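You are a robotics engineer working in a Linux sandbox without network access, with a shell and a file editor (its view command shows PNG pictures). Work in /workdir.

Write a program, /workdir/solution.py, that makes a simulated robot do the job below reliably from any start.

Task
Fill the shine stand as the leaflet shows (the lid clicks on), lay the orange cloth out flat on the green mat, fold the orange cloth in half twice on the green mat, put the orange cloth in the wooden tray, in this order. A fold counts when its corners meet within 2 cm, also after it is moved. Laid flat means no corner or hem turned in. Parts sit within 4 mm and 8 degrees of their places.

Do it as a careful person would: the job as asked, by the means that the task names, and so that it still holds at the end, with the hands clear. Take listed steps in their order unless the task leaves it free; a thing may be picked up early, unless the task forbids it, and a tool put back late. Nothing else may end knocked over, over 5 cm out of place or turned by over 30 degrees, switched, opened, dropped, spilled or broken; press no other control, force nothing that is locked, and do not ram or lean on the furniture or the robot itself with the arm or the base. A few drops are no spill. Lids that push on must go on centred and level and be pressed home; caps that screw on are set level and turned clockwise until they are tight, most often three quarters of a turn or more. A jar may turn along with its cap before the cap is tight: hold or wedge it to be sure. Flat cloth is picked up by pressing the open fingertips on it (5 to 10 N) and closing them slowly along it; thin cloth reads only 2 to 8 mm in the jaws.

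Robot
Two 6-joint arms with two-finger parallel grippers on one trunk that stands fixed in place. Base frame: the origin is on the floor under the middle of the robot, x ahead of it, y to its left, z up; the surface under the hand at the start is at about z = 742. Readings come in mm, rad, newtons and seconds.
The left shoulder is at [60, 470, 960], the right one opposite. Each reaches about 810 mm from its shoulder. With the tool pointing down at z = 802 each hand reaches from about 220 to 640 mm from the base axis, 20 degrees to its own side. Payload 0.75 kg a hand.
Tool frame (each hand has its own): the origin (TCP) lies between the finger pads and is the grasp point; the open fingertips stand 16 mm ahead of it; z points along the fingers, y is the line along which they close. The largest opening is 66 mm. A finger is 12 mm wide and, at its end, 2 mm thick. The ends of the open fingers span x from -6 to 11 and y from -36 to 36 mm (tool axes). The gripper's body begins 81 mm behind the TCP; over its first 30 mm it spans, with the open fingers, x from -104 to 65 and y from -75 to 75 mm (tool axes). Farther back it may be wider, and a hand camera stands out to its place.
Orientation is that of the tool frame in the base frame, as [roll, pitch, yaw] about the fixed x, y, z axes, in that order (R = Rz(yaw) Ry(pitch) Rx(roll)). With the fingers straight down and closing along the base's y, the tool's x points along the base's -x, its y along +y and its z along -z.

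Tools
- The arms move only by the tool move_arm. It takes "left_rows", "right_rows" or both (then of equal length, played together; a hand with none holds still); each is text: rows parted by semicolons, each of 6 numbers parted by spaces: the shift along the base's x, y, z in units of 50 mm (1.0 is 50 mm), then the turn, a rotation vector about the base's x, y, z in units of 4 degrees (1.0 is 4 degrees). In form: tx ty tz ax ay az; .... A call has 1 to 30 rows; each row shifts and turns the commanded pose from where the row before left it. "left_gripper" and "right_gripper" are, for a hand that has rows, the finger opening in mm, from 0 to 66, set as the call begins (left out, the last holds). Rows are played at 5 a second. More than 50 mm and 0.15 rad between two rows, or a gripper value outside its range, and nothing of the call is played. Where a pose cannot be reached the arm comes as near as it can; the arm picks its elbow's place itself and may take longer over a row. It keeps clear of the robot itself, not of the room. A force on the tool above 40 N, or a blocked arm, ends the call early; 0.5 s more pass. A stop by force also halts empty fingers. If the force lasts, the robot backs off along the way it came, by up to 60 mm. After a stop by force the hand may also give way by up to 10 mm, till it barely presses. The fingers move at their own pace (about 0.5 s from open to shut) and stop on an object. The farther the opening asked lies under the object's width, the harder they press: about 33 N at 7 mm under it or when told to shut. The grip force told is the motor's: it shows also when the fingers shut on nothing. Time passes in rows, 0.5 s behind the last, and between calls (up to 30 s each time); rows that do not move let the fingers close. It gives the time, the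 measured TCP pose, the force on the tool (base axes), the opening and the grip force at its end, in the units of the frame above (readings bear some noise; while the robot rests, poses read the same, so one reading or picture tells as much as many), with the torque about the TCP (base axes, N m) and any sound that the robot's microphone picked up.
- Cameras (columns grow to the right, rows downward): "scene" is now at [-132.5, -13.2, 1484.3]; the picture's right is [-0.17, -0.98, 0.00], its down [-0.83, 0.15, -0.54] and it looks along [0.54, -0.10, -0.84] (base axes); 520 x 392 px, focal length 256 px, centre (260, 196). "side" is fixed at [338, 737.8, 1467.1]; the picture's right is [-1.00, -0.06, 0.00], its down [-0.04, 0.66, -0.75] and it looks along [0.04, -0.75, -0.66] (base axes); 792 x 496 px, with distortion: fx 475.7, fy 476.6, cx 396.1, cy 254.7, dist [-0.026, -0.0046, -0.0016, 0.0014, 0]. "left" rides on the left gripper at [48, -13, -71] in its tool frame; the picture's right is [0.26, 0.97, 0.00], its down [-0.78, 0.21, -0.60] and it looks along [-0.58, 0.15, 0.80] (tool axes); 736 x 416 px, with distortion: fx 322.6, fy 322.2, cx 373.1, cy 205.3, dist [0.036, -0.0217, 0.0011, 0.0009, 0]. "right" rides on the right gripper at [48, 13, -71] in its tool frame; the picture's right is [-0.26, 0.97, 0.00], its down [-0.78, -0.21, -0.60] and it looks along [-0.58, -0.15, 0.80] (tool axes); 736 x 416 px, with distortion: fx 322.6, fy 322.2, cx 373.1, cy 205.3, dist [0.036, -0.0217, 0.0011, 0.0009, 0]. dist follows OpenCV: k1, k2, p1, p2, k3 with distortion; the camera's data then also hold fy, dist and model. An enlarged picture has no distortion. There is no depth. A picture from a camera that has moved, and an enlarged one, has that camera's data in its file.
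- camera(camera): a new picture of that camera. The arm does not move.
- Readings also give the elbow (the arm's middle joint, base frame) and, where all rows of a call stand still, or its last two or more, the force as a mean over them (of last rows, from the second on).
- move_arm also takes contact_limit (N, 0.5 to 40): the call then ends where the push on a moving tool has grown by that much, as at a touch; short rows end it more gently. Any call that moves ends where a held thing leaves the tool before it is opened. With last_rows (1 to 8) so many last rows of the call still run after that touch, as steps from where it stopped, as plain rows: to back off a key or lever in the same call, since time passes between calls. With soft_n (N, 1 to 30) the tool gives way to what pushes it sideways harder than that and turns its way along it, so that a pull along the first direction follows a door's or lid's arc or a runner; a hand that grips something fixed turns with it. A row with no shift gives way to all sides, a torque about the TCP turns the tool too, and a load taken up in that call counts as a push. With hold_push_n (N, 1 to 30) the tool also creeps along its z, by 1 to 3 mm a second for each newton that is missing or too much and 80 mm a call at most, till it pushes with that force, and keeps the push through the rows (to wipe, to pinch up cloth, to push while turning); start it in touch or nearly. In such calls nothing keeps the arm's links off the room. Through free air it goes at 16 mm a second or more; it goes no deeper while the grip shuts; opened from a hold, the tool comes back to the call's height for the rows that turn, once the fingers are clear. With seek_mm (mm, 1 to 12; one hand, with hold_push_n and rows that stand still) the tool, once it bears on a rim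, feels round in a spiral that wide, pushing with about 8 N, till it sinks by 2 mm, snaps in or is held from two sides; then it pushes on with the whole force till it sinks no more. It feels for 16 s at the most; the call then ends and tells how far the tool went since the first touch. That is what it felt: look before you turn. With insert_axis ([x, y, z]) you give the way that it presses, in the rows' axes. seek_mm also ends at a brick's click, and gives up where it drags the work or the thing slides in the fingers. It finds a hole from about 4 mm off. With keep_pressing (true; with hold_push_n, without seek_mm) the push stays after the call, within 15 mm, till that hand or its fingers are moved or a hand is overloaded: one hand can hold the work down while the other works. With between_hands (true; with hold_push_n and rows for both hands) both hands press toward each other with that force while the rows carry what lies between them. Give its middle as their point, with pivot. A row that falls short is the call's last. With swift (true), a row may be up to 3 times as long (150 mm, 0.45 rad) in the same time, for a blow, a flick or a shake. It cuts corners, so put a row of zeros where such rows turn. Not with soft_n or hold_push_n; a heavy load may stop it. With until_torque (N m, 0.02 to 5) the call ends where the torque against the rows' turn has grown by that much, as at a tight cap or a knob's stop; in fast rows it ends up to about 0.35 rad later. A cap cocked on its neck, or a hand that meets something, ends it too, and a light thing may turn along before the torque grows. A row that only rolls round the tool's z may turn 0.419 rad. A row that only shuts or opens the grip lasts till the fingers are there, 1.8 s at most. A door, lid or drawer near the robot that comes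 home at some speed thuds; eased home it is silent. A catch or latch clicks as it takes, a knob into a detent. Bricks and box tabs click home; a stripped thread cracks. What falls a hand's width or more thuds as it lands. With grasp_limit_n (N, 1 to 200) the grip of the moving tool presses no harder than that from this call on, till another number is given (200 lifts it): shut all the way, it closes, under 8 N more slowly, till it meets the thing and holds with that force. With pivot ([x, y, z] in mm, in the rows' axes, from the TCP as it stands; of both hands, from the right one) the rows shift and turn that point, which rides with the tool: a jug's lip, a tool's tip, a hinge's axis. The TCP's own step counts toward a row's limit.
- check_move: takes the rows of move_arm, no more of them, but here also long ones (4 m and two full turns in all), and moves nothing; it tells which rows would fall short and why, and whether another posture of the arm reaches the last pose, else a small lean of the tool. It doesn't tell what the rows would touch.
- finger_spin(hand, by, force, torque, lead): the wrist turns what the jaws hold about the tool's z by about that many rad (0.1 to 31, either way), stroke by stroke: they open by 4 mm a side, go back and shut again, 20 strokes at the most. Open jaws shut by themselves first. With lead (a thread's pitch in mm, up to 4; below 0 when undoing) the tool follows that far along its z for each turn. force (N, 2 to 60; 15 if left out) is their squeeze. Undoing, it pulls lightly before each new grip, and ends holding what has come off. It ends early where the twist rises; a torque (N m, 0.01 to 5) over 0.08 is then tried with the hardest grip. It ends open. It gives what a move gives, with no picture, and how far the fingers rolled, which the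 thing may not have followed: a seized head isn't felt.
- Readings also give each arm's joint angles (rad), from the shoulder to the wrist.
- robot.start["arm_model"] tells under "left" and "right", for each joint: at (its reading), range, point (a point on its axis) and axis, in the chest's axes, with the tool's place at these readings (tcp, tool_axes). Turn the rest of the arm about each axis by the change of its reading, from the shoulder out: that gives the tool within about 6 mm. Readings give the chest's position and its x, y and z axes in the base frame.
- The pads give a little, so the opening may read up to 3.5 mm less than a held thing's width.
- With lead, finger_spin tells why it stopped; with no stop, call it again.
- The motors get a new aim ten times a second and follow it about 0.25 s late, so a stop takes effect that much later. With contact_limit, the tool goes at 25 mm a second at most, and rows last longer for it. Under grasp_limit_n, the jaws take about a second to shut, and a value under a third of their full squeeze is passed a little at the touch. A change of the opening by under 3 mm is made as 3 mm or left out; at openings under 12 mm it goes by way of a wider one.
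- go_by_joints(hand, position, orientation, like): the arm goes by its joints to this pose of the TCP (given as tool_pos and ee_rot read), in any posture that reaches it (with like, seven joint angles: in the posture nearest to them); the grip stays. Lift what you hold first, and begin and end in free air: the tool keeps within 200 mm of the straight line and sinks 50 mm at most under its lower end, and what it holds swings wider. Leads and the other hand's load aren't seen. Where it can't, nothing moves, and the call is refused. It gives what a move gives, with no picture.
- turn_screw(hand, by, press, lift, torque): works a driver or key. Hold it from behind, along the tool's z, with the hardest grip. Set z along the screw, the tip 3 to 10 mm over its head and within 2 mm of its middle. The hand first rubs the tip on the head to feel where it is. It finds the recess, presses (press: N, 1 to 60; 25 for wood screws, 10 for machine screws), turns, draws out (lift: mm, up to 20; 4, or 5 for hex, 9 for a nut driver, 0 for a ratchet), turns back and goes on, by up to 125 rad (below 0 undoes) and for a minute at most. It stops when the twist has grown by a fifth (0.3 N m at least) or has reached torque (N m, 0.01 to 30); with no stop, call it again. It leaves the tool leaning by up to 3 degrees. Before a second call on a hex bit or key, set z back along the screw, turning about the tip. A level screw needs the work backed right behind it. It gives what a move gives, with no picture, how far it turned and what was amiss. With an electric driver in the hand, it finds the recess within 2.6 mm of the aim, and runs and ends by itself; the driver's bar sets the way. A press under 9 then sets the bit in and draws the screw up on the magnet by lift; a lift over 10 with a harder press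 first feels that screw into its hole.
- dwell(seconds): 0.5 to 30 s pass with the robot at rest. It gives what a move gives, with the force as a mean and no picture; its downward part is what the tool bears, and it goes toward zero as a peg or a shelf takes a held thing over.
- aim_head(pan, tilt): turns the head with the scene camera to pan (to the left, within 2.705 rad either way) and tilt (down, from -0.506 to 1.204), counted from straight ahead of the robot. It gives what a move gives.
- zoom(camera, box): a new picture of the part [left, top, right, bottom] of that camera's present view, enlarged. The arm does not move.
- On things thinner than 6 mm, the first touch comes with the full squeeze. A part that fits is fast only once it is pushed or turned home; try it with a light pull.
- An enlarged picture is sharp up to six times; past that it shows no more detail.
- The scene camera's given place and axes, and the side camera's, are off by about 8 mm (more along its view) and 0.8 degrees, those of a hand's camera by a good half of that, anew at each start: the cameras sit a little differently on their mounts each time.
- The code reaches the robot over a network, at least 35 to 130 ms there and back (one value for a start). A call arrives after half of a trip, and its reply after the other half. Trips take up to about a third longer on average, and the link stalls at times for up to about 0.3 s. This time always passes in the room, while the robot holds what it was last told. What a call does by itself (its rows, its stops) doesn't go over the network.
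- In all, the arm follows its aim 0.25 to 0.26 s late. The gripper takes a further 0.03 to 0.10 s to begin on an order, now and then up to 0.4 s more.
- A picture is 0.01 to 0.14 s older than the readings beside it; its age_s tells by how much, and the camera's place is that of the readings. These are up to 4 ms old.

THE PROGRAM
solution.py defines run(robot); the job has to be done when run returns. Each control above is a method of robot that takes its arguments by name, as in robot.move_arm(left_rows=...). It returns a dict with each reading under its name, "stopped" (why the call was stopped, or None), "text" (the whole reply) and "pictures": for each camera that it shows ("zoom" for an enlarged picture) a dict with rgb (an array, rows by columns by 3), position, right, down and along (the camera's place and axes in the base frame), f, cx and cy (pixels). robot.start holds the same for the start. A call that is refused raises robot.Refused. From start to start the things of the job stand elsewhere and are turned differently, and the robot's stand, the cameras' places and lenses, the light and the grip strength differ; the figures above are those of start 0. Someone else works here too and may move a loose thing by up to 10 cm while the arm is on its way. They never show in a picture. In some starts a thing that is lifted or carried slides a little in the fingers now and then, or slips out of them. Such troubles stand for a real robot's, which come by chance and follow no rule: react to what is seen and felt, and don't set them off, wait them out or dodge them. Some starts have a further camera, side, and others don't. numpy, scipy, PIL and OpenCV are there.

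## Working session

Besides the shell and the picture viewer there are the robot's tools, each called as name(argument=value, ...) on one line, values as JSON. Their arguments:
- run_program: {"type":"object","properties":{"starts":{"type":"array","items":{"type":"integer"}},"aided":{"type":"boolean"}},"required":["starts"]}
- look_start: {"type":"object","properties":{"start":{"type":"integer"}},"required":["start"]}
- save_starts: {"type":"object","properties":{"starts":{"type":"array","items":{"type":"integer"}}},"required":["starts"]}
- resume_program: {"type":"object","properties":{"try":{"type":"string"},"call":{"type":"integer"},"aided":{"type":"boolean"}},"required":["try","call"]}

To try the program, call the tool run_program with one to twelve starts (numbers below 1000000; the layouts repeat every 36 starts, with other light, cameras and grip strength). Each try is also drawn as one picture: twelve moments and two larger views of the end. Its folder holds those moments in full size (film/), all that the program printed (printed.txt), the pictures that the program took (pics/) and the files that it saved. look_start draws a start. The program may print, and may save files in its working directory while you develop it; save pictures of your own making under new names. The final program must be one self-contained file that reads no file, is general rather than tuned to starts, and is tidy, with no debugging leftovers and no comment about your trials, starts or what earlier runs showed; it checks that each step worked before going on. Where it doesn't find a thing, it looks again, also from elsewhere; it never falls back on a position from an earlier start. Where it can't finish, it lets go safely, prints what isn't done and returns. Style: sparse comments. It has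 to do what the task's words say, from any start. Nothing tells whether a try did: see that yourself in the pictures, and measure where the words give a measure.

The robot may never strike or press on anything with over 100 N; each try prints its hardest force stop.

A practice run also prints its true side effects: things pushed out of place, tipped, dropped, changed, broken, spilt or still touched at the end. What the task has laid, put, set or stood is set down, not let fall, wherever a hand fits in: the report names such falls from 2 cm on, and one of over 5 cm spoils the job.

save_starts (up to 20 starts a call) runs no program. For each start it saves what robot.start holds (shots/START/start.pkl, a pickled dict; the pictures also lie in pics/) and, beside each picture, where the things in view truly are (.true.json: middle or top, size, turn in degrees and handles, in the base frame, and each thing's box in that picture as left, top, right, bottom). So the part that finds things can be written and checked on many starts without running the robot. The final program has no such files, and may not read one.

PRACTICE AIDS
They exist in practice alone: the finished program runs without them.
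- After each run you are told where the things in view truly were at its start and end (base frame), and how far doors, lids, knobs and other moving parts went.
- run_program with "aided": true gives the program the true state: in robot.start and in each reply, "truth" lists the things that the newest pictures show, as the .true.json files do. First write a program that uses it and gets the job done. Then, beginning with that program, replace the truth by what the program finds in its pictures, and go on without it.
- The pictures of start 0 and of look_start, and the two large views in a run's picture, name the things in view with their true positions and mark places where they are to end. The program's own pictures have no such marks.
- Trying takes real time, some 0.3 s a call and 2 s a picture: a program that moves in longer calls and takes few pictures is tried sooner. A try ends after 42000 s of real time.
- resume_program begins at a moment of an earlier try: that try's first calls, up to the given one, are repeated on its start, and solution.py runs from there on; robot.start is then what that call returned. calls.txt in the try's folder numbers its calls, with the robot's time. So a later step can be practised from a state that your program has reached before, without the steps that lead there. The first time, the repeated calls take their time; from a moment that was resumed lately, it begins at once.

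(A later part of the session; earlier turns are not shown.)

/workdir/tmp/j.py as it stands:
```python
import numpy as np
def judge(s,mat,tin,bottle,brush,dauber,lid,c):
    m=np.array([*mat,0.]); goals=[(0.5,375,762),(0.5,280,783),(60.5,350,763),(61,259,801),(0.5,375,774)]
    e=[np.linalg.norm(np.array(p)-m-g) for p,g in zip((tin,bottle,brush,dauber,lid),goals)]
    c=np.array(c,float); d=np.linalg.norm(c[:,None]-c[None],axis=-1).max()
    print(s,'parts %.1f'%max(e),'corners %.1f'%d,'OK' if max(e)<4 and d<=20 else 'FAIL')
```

run_program(starts=[997,998,999,1000,1001,1002,1003,1004,1005,1006,1007,1008])

```text
start 997: the program ran to its end; ended at 552 s after 346 calls; force stops 0; side effects: none; picture: runs/155_start997/film.png
truly, at the start (base frame, mm): small wax tin middle [346.0, 109.0, 754.0], turned 102.0 degrees; white lotion bottle middle [346.0, 324.0, 775.0], turned -108.0 degrees; red shine brush middle [435.0, 107.0, 756.0], turned -115.0 degrees; dauber middle [455.0, 280.0, 797.0], turned -90.0 degrees; blue tin lid middle [374.0, 229.0, 745.0], turned 83.0 degrees; orange cloth middle [559.0, -182.0, 752.0], its own corners [[654.0, -90.0, 743.0], [704.0, -241.0, 743.0], [505.0, -317.0, 743.0], [396.0, -73.0, 743.0]], 53% lying open; green mat top [545.0, -150.0, 742.0], turned -90.0 degrees; wooden tray top [515.0, -500.0, 745.0], turned -90.0 degrees; wooden tray middle [515.0, -500.0, 753.0], turned -90.0 degrees
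truly, at the end (base frame, mm): small wax tin middle [545.0, 226.0, 762.0], turned 131.0 degrees; white lotion bottle middle [545.0, 131.0, 783.0], turned -92.0 degrees; red shine brush middle [605.0, 200.0, 763.0], turned -90.0 degrees; dauber middle [606.0, 110.0, 801.0], turned -91.0 degrees; blue tin lid middle [545.0, 226.0, 774.0], turned 95.0 degrees; orange cloth middle [513.0, -488.0, 750.0], its own corners [[603.0, -418.0, 756.0], [598.0, -420.0, 746.0], [603.0, -421.0, 746.0], [593.0, -422.0, 753.0]], 26% lying open; green mat top [545.0, -150.0, 742.0], turned -90.0 degrees; wooden tray top [515.0, -500.0, 745.0], turned -90.0 degrees; pale heel lift middle [405.0, 491.0, 763.0], turned -90.0 degrees; steel shank middle [405.0, 400.0, 762.0], turned 0.0 degrees; dark heel lift middle [405.0, 586.0, 763.0], turned -90.0 degrees; dark heel lift middle [510.0, 491.0, 763.0], turned -90.0 degrees; cork filler middle [510.0, 400.0, 762.0], turned 0.0 degrees; wooden tray middle [515.0, -500.0, 753.0], turned -90.0 degrees; pale heel lift middle [510.0, 586.0, 763.0], turned -90.0 degrees; steel toe plate middle [616.0, 488.0, 761.0], turned -90.0 degrees
The job is done.

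start 998: the program ran to its end; ended at 454 s after 301 calls; force stops 0; side effects: none; picture: runs/155_start998/film.png
truly, at the start (base frame, mm): small wax tin middle [342.0, 179.0, 754.0], turned -85.0 degrees; white lotion bottle middle [315.0, 358.0, 775.0], turned -38.0 degrees; red shine brush middle [418.0, 159.0, 756.0], turned -105.0 degrees; dauber middle [405.0, 330.0, 797.0], turned -90.0 degrees; blue tin lid middle [312.0, 263.0, 745.0], turned 88.0 degrees; orange cloth middle [500.0, -114.0, 753.0], its own corners [[598.0, -27.0, 744.0], [644.0, -178.0, 743.0], [432.0, -249.0, 743.0], [340.0, -5.0, 743.0]], 51% lying open; green mat top [495.0, -100.0, 742.0], turned -90.0 degrees; wooden tray top [465.0, -450.0, 745.0], turned -90.0 degrees; steel shank middle [355.0, 450.0, 762.0], turned 0.0 degrees; cork filler middle [460.0, 450.0, 762.0], turned 0.0 degrees; pale heel lift middle [355.0, 541.0, 763.0], turned -90.0 degrees; dark heel lift middle [460.0, 541.0, 763.0], turned -90.0 degrees
truly, at the end (base frame, mm): small wax tin middle [495.0, 275.0, 762.0], turned -54.0 degrees; white lotion bottle middle [495.0, 181.0, 783.0], turned -52.0 degrees; red shine brush middle [555.0, 251.0, 763.0], turned -90.0 degrees; dauber middle [555.0, 159.0, 801.0], turned -105.0 degrees; blue tin lid middle [495.0, 275.0, 774.0], turned 104.0 degrees; orange cloth middle [461.0, -439.0, 750.0], its own corners [[552.0, -368.0, 753.0], [539.0, -363.0, 746.0], [540.0, -363.0, 747.0], [541.0, -374.0, 749.0]], 26% lying open; green mat top [495.0, -100.0, 742.0], turned -90.0 degrees; wooden tray top [465.0, -450.0, 745.0], turned -90.0 degrees; steel shank middle [355.0, 450.0, 762.0], turned 0.0 degrees; pale heel lift middle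 [355.0, 541.0, 763.0], turned -90.0 degrees; cork filler middle [460.0, 450.0, 762.0], turned 0.0 degrees; dark heel lift middle [355.0, 636.0, 763.0], turned -90.0 degrees; dark heel lift middle [460.0, 541.0, 763.0], turned -90.0 degrees; wooden tray middle [465.0, -450.0, 753.0], turned -90.0 degrees; pale heel lift middle [460.0, 636.0, 763.0], turned -90.0 degrees; steel toe plate middle [566.0, 538.0, 761.0], turned -90.0 degrees
The job is done.

start 999: the program ran to its end; ended at 489 s after 332 calls; force stops 0; side effects: none; picture: runs/155_start999/film.png
truly, at the start (base frame, mm): small wax tin middle [407.0, 178.0, 754.0], turned -120.0 degrees; white lotion bottle middle [264.0, 356.0, 775.0], turned 29.0 degrees; red shine brush middle [343.0, 288.0, 755.0], turned 103.0 degrees; dauber middle [405.0, 330.0, 797.0], turned -90.0 degrees; blue tin lid middle [471.0, 369.0, 745.0], turned -26.0 degrees; orange cloth middle [546.0, -109.0, 753.0], its own corners [[622.0, 0.0, 744.0], [702.0, -137.0, 743.0], [510.0, -255.0, 743.0], [362.0, -41.0, 743.0]], 52% lying open; green mat top [495.0, -100.0, 742.0], turned -90.0 degrees; wooden tray top [465.0, -450.0, 745.0], turned -90.0 degrees; steel shank middle [355.0, 450.0, 762.0], turned 0.0 degrees; cork filler middle [460.0, 450.0, 762.0], turned 0.0 degrees
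truly, at the end (base frame, mm): small wax tin middle [495.0, 275.0, 762.0], turned -103.0 degrees; white lotion bottle middle [495.0, 181.0, 783.0], turned 1.0 degrees; red shine brush middle [556.0, 250.0, 763.0], turned 90.0 degrees; dauber middle [556.0, 159.0, 801.0], turned -89.0 degrees; blue tin lid middle [495.0, 275.0, 774.0], turned -131.0 degrees; orange cloth middle [465.0, -447.0, 750.0], its own corners [[554.0, -372.0, 751.0], [546.0, -373.0, 746.0], [548.0, -374.0, 747.0], [540.0, -378.0, 749.0]], 26% lying open; green mat top [495.0, -100.0, 742.0], turned -90.0 degrees; wooden tray top [465.0, -450.0, 745.0], turned -90.0 degrees; steel shank middle [355.0, 450.0, 762.0], turned 0.0 degrees; pale heel lift middle [355.0, 541.0, 763.0], turned -90.0 degrees; cork filler middle [460.0, 450.0, 762.0], turned 0.0 degrees; dark heel lift middle [355.0, 636.0, 763.0], turned -90.0 degrees; dark heel lift middle [460.0, 541.0, 763.0], turned -90.0 degrees; wooden tray middle [465.0, -450.0, 753.0], turned -90.0 degrees; pale heel lift middle [460.0, 636.0, 763.0], turned -90.0 degrees; steel toe plate middle [566.0, 538.0, 761.0], turned -90.0 degrees
The job is done.

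start 1000: the program ran to its end; ended at 472 s after 302 calls; force stops 0; side effects: none; picture: runs/155_start1000/film.png
truly, at the start (base frame, mm): small wax tin middle [283.0, 187.0, 754.0], turned 21.0 degrees; white lotion bottle middle [306.0, 346.0, 775.0], turned 44.0 degrees; red shine brush middle [392.0, 196.0, 755.0], turned -83.0 degrees; dauber middle [405.0, 330.0, 797.0], turned -90.0 degrees; blue tin lid middle [300.0, 276.0, 745.0], turned -86.0 degrees; orange cloth middle [530.0, -153.0, 753.0], its own corners [[618.0, -53.0, 744.0], [681.0, -199.0, 743.0], [481.0, -293.0, 743.0], [353.0, -61.0, 743.0]], 52% lying open; green mat top [495.0, -100.0, 742.0], turned -90.0 degrees; wooden tray top [465.0, -450.0, 745.0], turned -90.0 degrees; steel shank middle [355.0, 450.0, 762.0], turned 0.0 degrees; wooden tray middle [465.0, -450.0, 753.0], turned -90.0 degrees
truly, at the end (base frame, mm): small wax tin middle [495.0, 275.0, 762.0], turned 35.0 degrees; white lotion bottle middle [495.0, 181.0, 783.0], turned 44.0 degrees; red shine brush middle [555.0, 251.0, 763.0], turned -90.0 degrees; dauber middle [556.0, 158.0, 801.0], turned -91.0 degrees; blue tin lid middle [495.0, 275.0, 774.0], turned -176.0 degrees; orange cloth middle [465.0, -446.0, 750.0], its own corners [[557.0, -373.0, 751.0], [548.0, -376.0, 746.0], [551.0, -377.0, 747.0], [543.0, -378.0, 749.0]], 26% lying open; green mat top [495.0, -100.0, 742.0], turned -90.0 degrees; wooden tray top [465.0, -450.0, 745.0], turned -90.0 degrees; steel shank middle [355.0, 450.0, 762.0], turned 0.0 degrees; pale heel lift middle [355.0, 541.0, 763.0], turned -90.0 degrees; dark heel lift middle [355.0, 636.0, 763.0], turned -90.0 degrees; cork filler middle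 [460.0, 450.0, 762.0], turned 0.0 degrees; dark heel lift middle [460.0, 541.0, 763.0], turned -90.0 degrees; wooden tray middle [465.0, -450.0, 753.0], turned -90.0 degrees; pale heel lift middle [460.0, 636.0, 763.0], turned -90.0 degrees; steel toe plate middle [566.0, 538.0, 761.0], turned -90.0 degrees
The job is done.

start 1001: the program ran to its end; ended at 537 s after 349 calls; force stops 0; side effects: none; picture: runs/155_start1001/film.png
truly, at the start (base frame, mm): small wax tin middle [329.0, 15.0, 756.0], turned -61.0 degrees; white lotion bottle middle [286.0, 327.0, 775.0], turned -36.0 degrees; red shine brush middle [354.0, 156.0, 755.0], turned -96.0 degrees; dauber middle [355.0, 280.0, 797.0], turned -90.0 degrees; blue tin lid middle [241.0, 224.0, 745.0], turned -93.0 degrees; orange cloth middle [492.0, -171.0, 752.0], its own corners [[568.0, -63.0, 743.0], [647.0, -200.0, 743.0], [462.0, -315.0, 743.0], [307.0, -102.0, 743.0]], 52% lying open; green mat top [445.0, -150.0, 742.0], turned -90.0 degrees; wooden tray top [415.0, -500.0, 745.0], turned -90.0 degrees; cork filler middle [410.0, 400.0, 762.0], turned 0.0 degrees; steel shank middle [305.0, 400.0, 762.0], turned 0.0 degrees; dark heel lift middle [410.0, 491.0, 763.0], turned -90.0 degrees; pale heel lift middle [305.0, 491.0, 763.0], turned -90.0 degrees; leaflet middle [779.0, 50.0, 873.0], turned -90.0 degrees; steel toe plate middle [516.0, 488.0, 761.0], turned -90.0 degrees
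truly, at the end (base frame, mm): small wax tin middle [445.0, 226.0, 762.0], turned -29.0 degrees; white lotion bottle middle [445.0, 131.0, 783.0], turned -49.0 degrees; red shine brush middle [505.0, 200.0, 763.0], turned -90.0 degrees; dauber middle [506.0, 109.0, 801.0], turned -109.0 degrees; blue tin lid middle [445.0, 226.0, 774.0], turned -123.0 degrees; orange cloth middle [410.0, -494.0, 750.0], its own corners [[502.0, -425.0, 751.0], [495.0, -427.0, 746.0], [499.0, -428.0, 747.0], [491.0, -433.0, 749.0]], 25% lying open; green mat top [445.0, -150.0, 742.0], turned -90.0 degrees; wooden tray top [415.0, -500.0, 745.0], turned -90.0 degrees; pale heel lift middle [305.0, 491.0, 763.0], turned -90.0 degrees; steel shank middle [305.0, 400.0, 762.0], turned 0.0 degrees; dark heel lift middle [410.0, 491.0, 763.0], turned -90.0 degrees; dark heel lift middle [305.0, 586.0, 763.0], turned -90.0 degrees; cork filler middle [410.0, 400.0, 762.0], turned 0.0 degrees; wooden tray middle [415.0, -500.0, 753.0], turned -90.0 degrees; pale heel lift middle [410.0, 586.0, 763.0], turned -90.0 degrees; steel toe plate middle [516.0, 488.0, 761.0], turned -90.0 degrees
The job is done.

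start 1002: the program ran to its end; ended at 481 s after 317 calls; force stops 0; side effects: none; picture: runs/155_start1002/film.png
truly, at the start (base frame, mm): small wax tin middle [253.0, 162.0, 754.0], turned -27.0 degrees; white lotion bottle middle [424.0, 355.0, 775.0], turned 69.0 degrees; red shine brush middle [330.0, 235.0, 755.0], turned -81.0 degrees; dauber middle [355.0, 330.0, 797.0], turned -90.0 degrees; blue tin lid middle [237.0, 317.0, 745.0], turned 12.0 degrees; orange cloth middle [464.0, -90.0, 753.0], its own corners [[583.0, -28.0, 744.0], [589.0, -186.0, 743.0], [360.0, -202.0, 743.0], [339.0, 63.0, 743.0]], 53% lying open; green mat top [445.0, -100.0, 742.0], turned -90.0 degrees; wooden tray top [415.0, -450.0, 745.0], turned -90.0 degrees; cork filler middle [410.0, 450.0, 762.0], turned 0.0 degrees; steel shank middle [305.0, 450.0, 762.0], turned 0.0 degrees; dark heel lift middle [410.0, 541.0, 763.0], turned -90.0 degrees; pale heel lift middle [305.0, 541.0, 763.0], turned -90.0 degrees
truly, at the end (base frame, mm): small wax tin middle [445.0, 276.0, 762.0], turned -41.0 degrees; white lotion bottle middle [446.0, 180.0, 783.0], turned 54.0 degrees; red shine brush middle [505.0, 251.0, 763.0], turned -90.0 degrees; dauber middle [506.0, 159.0, 801.0], turned -93.0 degrees; blue tin lid middle [445.0, 276.0, 774.0], turned -3.0 degrees; orange cloth middle [414.0, -442.0, 750.0], its own corners [[508.0, -376.0, 754.0], [502.0, -376.0, 746.0], [503.0, -376.0, 747.0], [497.0, -380.0, 751.0]], 25% lying open; green mat top [445.0, -100.0, 742.0], turned -90.0 degrees; wooden tray top [415.0, -450.0, 745.0], turned -90.0 degrees; steel shank middle [305.0, 450.0, 762.0], turned 0.0 degrees; pale heel lift middle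 [305.0, 541.0, 763.0], turned -90.0 degrees; cork filler middle [410.0, 450.0, 762.0], turned 0.0 degrees; dark heel lift middle [410.0, 541.0, 763.0], turned -90.0 degrees; wooden tray middle [415.0, -450.0, 753.0], turned -90.0 degrees; dark heel lift middle [305.0, 636.0, 763.0], turned -90.0 degrees; pale heel lift middle [410.0, 636.0, 763.0], turned -90.0 degrees; steel toe plate middle [516.0, 538.0, 761.0], turned -90.0 degrees
The job is done.

start 1003: the program ran to its end; ended at 470 s after 304 calls; force stops 0; side effects: none; picture: runs/155_start1003/film.png
truly, at the start (base frame, mm): small wax tin middle [326.0, 119.0, 754.0], turned -82.0 degrees; white lotion bottle middle [517.0, 304.0, 775.0], turned -162.0 degrees; red shine brush middle [414.0, 168.0, 755.0], turned -89.0 degrees; dauber middle [405.0, 280.0, 797.0], turned -90.0 degrees; blue tin lid middle [334.0, 221.0, 745.0], turned 97.0 degrees; orange cloth middle [544.0, -204.0, 753.0], its own corners [[621.0, -93.0, 743.0], [698.0, -232.0, 743.0], [509.0, -349.0, 743.0], [361.0, -131.0, 743.0]], 53% lying open; green mat top [495.0, -150.0, 742.0], turned -90.0 degrees; wooden tray top [465.0, -500.0, 745.0], turned -90.0 degrees; steel shank middle [355.0, 400.0, 762.0], turned 0.0 degrees
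truly, at the end (base frame, mm): small wax tin middle [495.0, 226.0, 762.0], turned -82.0 degrees; white lotion bottle middle [495.0, 131.0, 783.0], turned -177.0 degrees; red shine brush middle [555.0, 201.0, 763.0], turned -90.0 degrees; dauber middle [557.0, 109.0, 801.0], turned -91.0 degrees; blue tin lid middle [495.0, 226.0, 774.0], turned 67.0 degrees; orange cloth middle [461.0, -496.0, 750.0], its own corners [[552.0, -426.0, 751.0], [545.0, -426.0, 746.0], [546.0, -426.0, 747.0], [541.0, -438.0, 749.0]], 26% lying open; green mat top [495.0, -150.0, 742.0], turned -90.0 degrees; wooden tray top [465.0, -500.0, 745.0], turned -90.0 degrees; pale heel lift middle [355.0, 491.0, 763.0], turned -90.0 degrees; steel shank middle [355.0, 400.0, 762.0], turned 0.0 degrees; dark heel lift middle [355.0, 586.0, 763.0], turned -90.0 degrees; dark heel lift middle [460.0, 491.0, 763.0], turned -90.0 degrees; cork filler middle [460.0, 400.0, 762.0], turned 0.0 degrees; wooden tray middle [465.0, -500.0, 753.0], turned -90.0 degrees; pale heel lift middle [460.0, 586.0, 763.0], turned -90.0 degrees; steel toe plate middle [566.0, 488.0, 761.0], turned -90.0 degrees
The job is done.

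start 1004: the program ran to its end; ended at 484 s after 310 calls; force stops 0; side effects: none; picture: runs/155_start1004/film.png
truly, at the start (base frame, mm): small wax tin middle [475.0, 125.0, 754.0], turned 47.0 degrees; white lotion bottle middle [363.0, 171.0, 775.0], turned 76.0 degrees; red shine brush middle [460.0, 213.0, 755.0], turned 163.0 degrees; dauber middle [505.0, 280.0, 797.0], turned -90.0 degrees; blue tin lid middle [611.0, 325.0, 745.0], turned -119.0 degrees; orange cloth middle [557.0, -133.0, 753.0], its own corners [[646.0, -33.0, 744.0], [709.0, -178.0, 743.0], [503.0, -273.0, 743.0], [382.0, -41.0, 743.0]], 52% lying open; green mat top [595.0, -150.0, 742.0], turned -90.0 degrees; wooden tray top [565.0, -500.0, 745.0], turned -90.0 degrees; dark heel lift middle [455.0, 586.0, 763.0], turned -90.0 degrees; pale heel lift middle [455.0, 491.0, 763.0], turned -90.0 degrees; pale heel lift middle [560.0, 586.0, 763.0], turned -90.0 degrees; dark heel lift middle [560.0, 491.0, 763.0], turned -90.0 degrees; steel shank middle [455.0, 400.0, 762.0], turned 0.0 degrees
truly, at the end (base frame, mm): small wax tin middle [595.0, 226.0, 762.0], turned 108.0 degrees; white lotion bottle middle [595.0, 131.0, 783.0], turned 90.0 degrees; red shine brush middle [656.0, 200.0, 763.0], turned 90.0 degrees; dauber middle [657.0, 109.0, 801.0], turned 0.0 degrees; blue tin lid middle [595.0, 226.0, 774.0], turned -89.0 degrees; orange cloth middle [563.0, -501.0, 750.0], its own corners [[654.0, -435.0, 750.0], [647.0, -431.0, 746.0], [648.0, -433.0, 747.0], [644.0, -439.0, 749.0]], 25% lying open; green mat top [595.0, -150.0, 742.0], turned -90.0 degrees; wooden tray top [565.0, -500.0, 745.0], turned -90.0 degrees; pale heel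 lift middle [455.0, 491.0, 763.0], turned -90.0 degrees; steel shank middle [455.0, 400.0, 762.0], turned 0.0 degrees; dark heel lift middle [455.0, 586.0, 763.0], turned -90.0 degrees; dark heel lift middle [560.0, 491.0, 763.0], turned -90.0 degrees; cork filler middle [560.0, 400.0, 762.0], turned 0.0 degrees; wooden tray middle [565.0, -500.0, 753.0], turned -90.0 degrees; pale heel lift middle [560.0, 586.0, 763.0], turned -90.0 degrees
The job is done.

start 1005: the program ran to its end; ended at 474 s after 291 calls; force stops 0; side effects: none; picture: runs/155_start1005/film.png
truly, at the start (base frame, mm): small wax tin middle [288.0, 155.0, 754.0], turned -126.0 degrees; white lotion bottle middle [297.0, 330.0, 775.0], turned 93.0 degrees; red shine brush middle [396.0, 104.0, 756.0], turned -120.0 degrees; dauber middle [405.0, 280.0, 797.0], turned -90.0 degrees; blue tin lid middle [289.0, 248.0, 745.0], turned 141.0 degrees; orange cloth middle [500.0, -105.0, 752.0], its own corners [[599.0, -18.0, 744.0], [643.0, -170.0, 743.0], [437.0, -238.0, 743.0], [337.0, 7.0, 743.0]], 52% lying open; green mat top [495.0, -150.0, 742.0], turned -90.0 degrees; wooden tray top [465.0, -500.0, 745.0], turned -90.0 degrees; steel shank middle [355.0, 400.0, 762.0], turned 0.0 degrees; cork filler middle [460.0, 400.0, 762.0], turned 0.0 degrees; wooden tray middle [465.0, -500.0, 753.0], turned -90.0 degrees
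truly, at the end (base frame, mm): small wax tin middle [495.0, 225.0, 762.0], turned -97.0 degrees; white lotion bottle middle [495.0, 131.0, 783.0], turned 77.0 degrees; red shine brush middle [555.0, 200.0, 763.0], turned -90.0 degrees; dauber middle [556.0, 109.0, 801.0], turned -94.0 degrees; blue tin lid middle [495.0, 225.0, 774.0], turned 66.0 degrees; orange cloth middle [461.0, -496.0, 750.0], its own corners [[554.0, -424.0, 751.0], [542.0, -424.0, 746.0], [544.0, -425.0, 747.0], [542.0, -430.0, 749.0]], 26% lying open; green mat top [495.0, -150.0, 742.0], turned -90.0 degrees; wooden tray top [465.0, -500.0, 745.0], turned -90.0 degrees; pale heel lift middle [355.0, 491.0, 763.0], turned -90.0 degrees; steel shank middle [355.0, 400.0, 762.0], turned 0.0 degrees; dark heel lift middle [355.0, 586.0, 763.0], turned -90.0 degrees; dark heel lift middle [460.0, 491.0, 763.0], turned -90.0 degrees; cork filler middle [460.0, 400.0, 762.0], turned 0.0 degrees; wooden tray middle [465.0, -500.0, 753.0], turned -90.0 degrees; pale heel lift middle [460.0, 586.0, 763.0], turned -90.0 degrees; steel toe plate middle [566.0, 488.0, 761.0], turned -90.0 degrees
The job is done.

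start 1006: the program ran to its end; ended at 483 s after 301 calls; force stops 0; side effects: none; picture: runs/155_start1006/film.png
truly, at the start (base frame, mm): small wax tin middle [304.0, 125.0, 754.0], turned -18.0 degrees; white lotion bottle middle [326.0, 237.0, 775.0], turned 108.0 degrees; red shine brush middle [390.0, 90.0, 756.0], turned -84.0 degrees; dauber middle [405.0, 280.0, 797.0], turned -90.0 degrees; blue tin lid middle [396.0, 204.0, 745.0], turned 76.0 degrees; orange cloth middle [535.0, -139.0, 753.0], its own corners [[629.0, -45.0, 744.0], [683.0, -192.0, 743.0], [484.0, -274.0, 743.0], [360.0, -42.0, 743.0]], 50% lying open; green mat top [495.0, -150.0, 742.0], turned -90.0 degrees; wooden tray top [465.0, -500.0, 745.0], turned -90.0 degrees; steel shank middle [355.0, 400.0, 762.0], turned 0.0 degrees; wooden tray middle [465.0, -500.0, 753.0], turned -90.0 degrees; cork filler middle [460.0, 400.0, 762.0], turned 0.0 degrees
truly, at the end (base frame, mm): small wax tin middle [495.0, 226.0, 762.0], turned 12.0 degrees; white lotion bottle middle [495.0, 131.0, 783.0], turned 93.0 degrees; red shine brush middle [555.0, 201.0, 763.0], turned -90.0 degrees; dauber middle [556.0, 109.0, 801.0], turned -90.0 degrees; blue tin lid middle [495.0, 226.0, 774.0], turned 61.0 degrees; orange cloth middle [465.0, -496.0, 750.0], its own corners [[563.0, -435.0, 749.0], [551.0, -430.0, 746.0], [554.0, -432.0, 747.0], [547.0, -435.0, 749.0]], 26% lying open; green mat top [495.0, -150.0, 742.0], turned -90.0 degrees; wooden tray top [465.0, -500.0, 745.0], turned -90.0 degrees; pale heel lift middle [355.0, 491.0, 763.0], turned -90.0 degrees; steel shank middle [355.0, 400.0, 762.0], turned 0.0 degrees; dark heel lift middle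 [355.0, 586.0, 763.0], turned -90.0 degrees; dark heel lift middle [460.0, 491.0, 763.0], turned -90.0 degrees; cork filler middle [460.0, 400.0, 762.0], turned 0.0 degrees; wooden tray middle [465.0, -500.0, 753.0], turned -90.0 degrees; pale heel lift middle [460.0, 586.0, 763.0], turned -90.0 degrees; steel toe plate middle [566.0, 488.0, 761.0], turned -90.0 degrees
The job is done.

start 1007: the program ran to its end; ended at 485 s after 316 calls; force stops 0; side effects: none; picture: runs/155_start1007/film.png
truly, at the start (base frame, mm): small wax tin middle [312.0, 240.0, 754.0], turned 143.0 degrees; white lotion bottle middle [506.0, 361.0, 775.0], turned -153.0 degrees; red shine brush middle [405.0, 204.0, 755.0], turned -109.0 degrees; dauber middle [405.0, 330.0, 797.0], turned -90.0 degrees; blue tin lid middle [297.0, 331.0, 745.0], turned 24.0 degrees; orange cloth middle [479.0, -56.0, 753.0], its own corners [[543.0, 59.0, 744.0], [635.0, -69.0, 743.0], [458.0, -205.0, 743.0], [287.0, -5.0, 743.0]], 51% lying open; green mat top [495.0, -100.0, 742.0], turned -90.0 degrees; wooden tray top [465.0, -450.0, 745.0], turned -90.0 degrees; steel shank middle [355.0, 450.0, 762.0], turned 0.0 degrees; cork filler middle [460.0, 450.0, 762.0], turned 0.0 degrees
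truly, at the end (base frame, mm): small wax tin middle [495.0, 276.0, 762.0], turned 143.0 degrees; white lotion bottle middle [495.0, 181.0, 783.0], turned -167.0 degrees; red shine brush middle [556.0, 251.0, 763.0], turned -90.0 degrees; dauber middle [556.0, 159.0, 801.0], turned -94.0 degrees; blue tin lid middle [495.0, 276.0, 774.0], turned 26.0 degrees; orange cloth middle [465.0, -445.0, 751.0], its own corners [[560.0, -379.0, 751.0], [552.0, -377.0, 746.0], [553.0, -377.0, 748.0], [547.0, -388.0, 749.0]], 25% lying open; green mat top [495.0, -100.0, 742.0], turned -90.0 degrees; wooden tray top [465.0, -450.0, 745.0], turned -90.0 degrees; steel shank middle [355.0, 450.0, 762.0], turned 0.0 degrees; pale heel lift middle [355.0, 541.0, 763.0], turned -90.0 degrees; cork filler middle [460.0, 450.0, 762.0], turned 0.0 degrees; dark heel lift middle [355.0, 636.0, 763.0], turned -90.0 degrees; dark heel lift middle [460.0, 541.0, 763.0], turned -90.0 degrees; wooden tray middle [465.0, -450.0, 753.0], turned -90.0 degrees; pale heel lift middle [460.0, 636.0, 763.0], turned -90.0 degrees; steel toe plate middle [566.0, 538.0, 761.0], turned -90.0 degrees
The job is done.

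start 1008: the program ran to its end; ended at 468 s after 301 calls; force stops 0; side effects: none; picture: runs/155_start1008/film.png
truly, at the start (base frame, mm): small wax tin middle [300.0, 303.0, 754.0], turned -103.0 degrees; white lotion bottle middle [324.0, 372.0, 775.0], turned -62.0 degrees; red shine brush middle [318.0, 179.0, 755.0], turned 57.0 degrees; dauber middle [405.0, 330.0, 797.0], turned -90.0 degrees; blue tin lid middle [480.0, 353.0, 745.0], turned -23.0 degrees; orange cloth middle [514.0, -100.0, 753.0], its own corners [[633.0, -42.0, 745.0], [636.0, -200.0, 743.0], [414.0, -211.0, 743.0], [396.0, 55.0, 743.0]], 52% lying open; green mat top [495.0, -100.0, 742.0], turned -90.0 degrees; wooden tray top [465.0, -450.0, 745.0], turned -90.0 degrees; steel shank middle [355.0, 450.0, 762.0], turned 0.0 degrees; cork filler middle [460.0, 450.0, 762.0], turned 0.0 degrees
truly, at the end (base frame, mm): small wax tin middle [495.0, 276.0, 762.0], turned -42.0 degrees; white lotion bottle middle [495.0, 180.0, 783.0], turned -77.0 degrees; red shine brush middle [555.0, 250.0, 763.0], turned 90.0 degrees; dauber middle [556.0, 159.0, 801.0], turned -106.0 degrees; blue tin lid middle [495.0, 276.0, 774.0], turned -97.0 degrees; orange cloth middle [461.0, -442.0, 750.0], its own corners [[556.0, -374.0, 752.0], [543.0, -371.0, 746.0], [544.0, -369.0, 748.0], [546.0, -384.0, 749.0]], 26% lying open; green mat top [495.0, -100.0, 742.0], turned -90.0 degrees; wooden tray top [465.0, -450.0, 745.0], turned -90.0 degrees; steel shank middle [355.0, 450.0, 762.0], turned 0.0 degrees; pale heel lift middle [355.0, 541.0, 763.0], turned -90.0 degrees; dark heel lift middle [355.0, 636.0, 763.0], turned -90.0 degrees; cork filler middle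 [460.0, 450.0, 762.0], turned 0.0 degrees; dark heel lift middle [460.0, 541.0, 763.0], turned -90.0 degrees; wooden tray middle [465.0, -450.0, 753.0], turned -90.0 degrees; pale heel lift middle [460.0, 636.0, 763.0], turned -90.0 degrees; steel toe plate middle [566.0, 538.0, 761.0], turned -90.0 degrees
The job is done.
```

```bash
cd /workdir; PYTHONPATH=tmp python3 - <<'EOF'
from j import judge
judge(997,(545,-150),(545,226,762),(545,131,783),(605,200,763),(606,110,801),(545,226,774),[[603,-418,756],[598,-420,746],[603,-421,746],[593,-422,753]])
judge(998,(495,-100),(495,275,762),(495,181,783),(555,251,763),(555,159,801),(495,275,774),[[552,-368,753],[539,-363,746],[540,-363,747],[541,-374,749]])
judge(999,(495,-100),(495,275,762),(495,181,783),(556,250,763),(556,159,801),(495,275,774),[[554,-372,751],[546,-373,746],[548,-374,747],[540,-378,749]])
judge(1000,(495,-100),(495,275,762),(495,181,783),(555,251,763),(556,158,801),(495,275,774),[[557,-373,751],[548,-376,746],[551,-377,747],[543,-378,749]])
judge(1001,(445,-150),(445,226,762),(445,131,783),(505,200,763),(506,109,801),(445,226,774),[[502,-425,751],[495,-427,746],[499,-428,747],[491,-433,749]])
judge(1002,(445,-100),(445,276,762),(446,180,783),(505,251,763),(506,159,801),(445,276,774),[[508,-376,754],[502,-376,746],[503,-376,747],[497,-380,751]])
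judge(1003,(495,-150),(495,226,762),(495,131,783),(555,201,763),(557,109,801),(495,226,774),[[552,-426,751],[545,-426,746],[546,-426,747],[541,-438,749]])
judge(1004,(595,-150),(595,226,762),(595,131,783),(656,200,763),(657,109,801),(595,226,774),[[654,-435,750],[647,-431,746],[648,-433,747],[644,-439,749]])
judge(1005,(495,-150),(495,225,762),(495,131,783),(555,200,763),(556,109,801),(495,225,774),[[554,-424,751],[542,-424,746],[544,-425,747],[542,-430,749]])
judge(1006,(495,-150),(495,226,762),(495,131,783),(555,201,763),(556,109,801),(495,226,774),[[563,-435,749],[551,-430,746],[554,-432,747],[547,-435,749]])
judge(1007,(495,-100),(495,276,762),(495,181,783),(556,251,763),(556,159,801),(495,276,774),[[560,-379,751],[552,-377,746],[553,-377,748],[547,-388,749]])
judge(1008,(495,-100),(495,276,762),(495,180,783),(555,250,763),(556,159,801),(495,276,774),[[556,-374,752],[543,-371,746],[544,-369,748],[546,-384,749]])
EOF
for s in $(seq 997 1008); do echo $s $(cat runs/155_start$s/printed.txt); done; ls runs/155_start997/film
```

```text
997 parts 1.1 corners 12.2 OK
998 parts 1.1 corners 15.6 OK
999 parts 1.1 corners 15.4 OK
1000 parts 1.1 corners 15.0 OK
1001 parts 1.1 corners 13.7 OK
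1002 parts 1.1 corners 12.1 OK
1003 parts 1.1 corners 16.4 OK
1004 parts 1.1 corners 10.8 OK
1005 parts 1.1 corners 13.6 OK
1006 parts 1.1 corners 16.0 OK
1007 parts 1.1 corners 15.9 OK
1008 parts 1.1 corners 15.2 OK
997 The job is done.
998 The job is done.
999 The job is done.
1000 The job is done.
1001 The job is done.
1002 The job is done.
1003 The job is done.
1004 The job is done.
1005 The job is done.
1006 The job is done.
1007 The job is done.
1008 The job is done.
00_0s.png
01_18s.png
02_55s.png
03_82s.png
04_118s.png
05_151s.png
06_177s.png
07_224s.png
08_283s.png
09_353s.png
10_450s.png
11_552s.png
```

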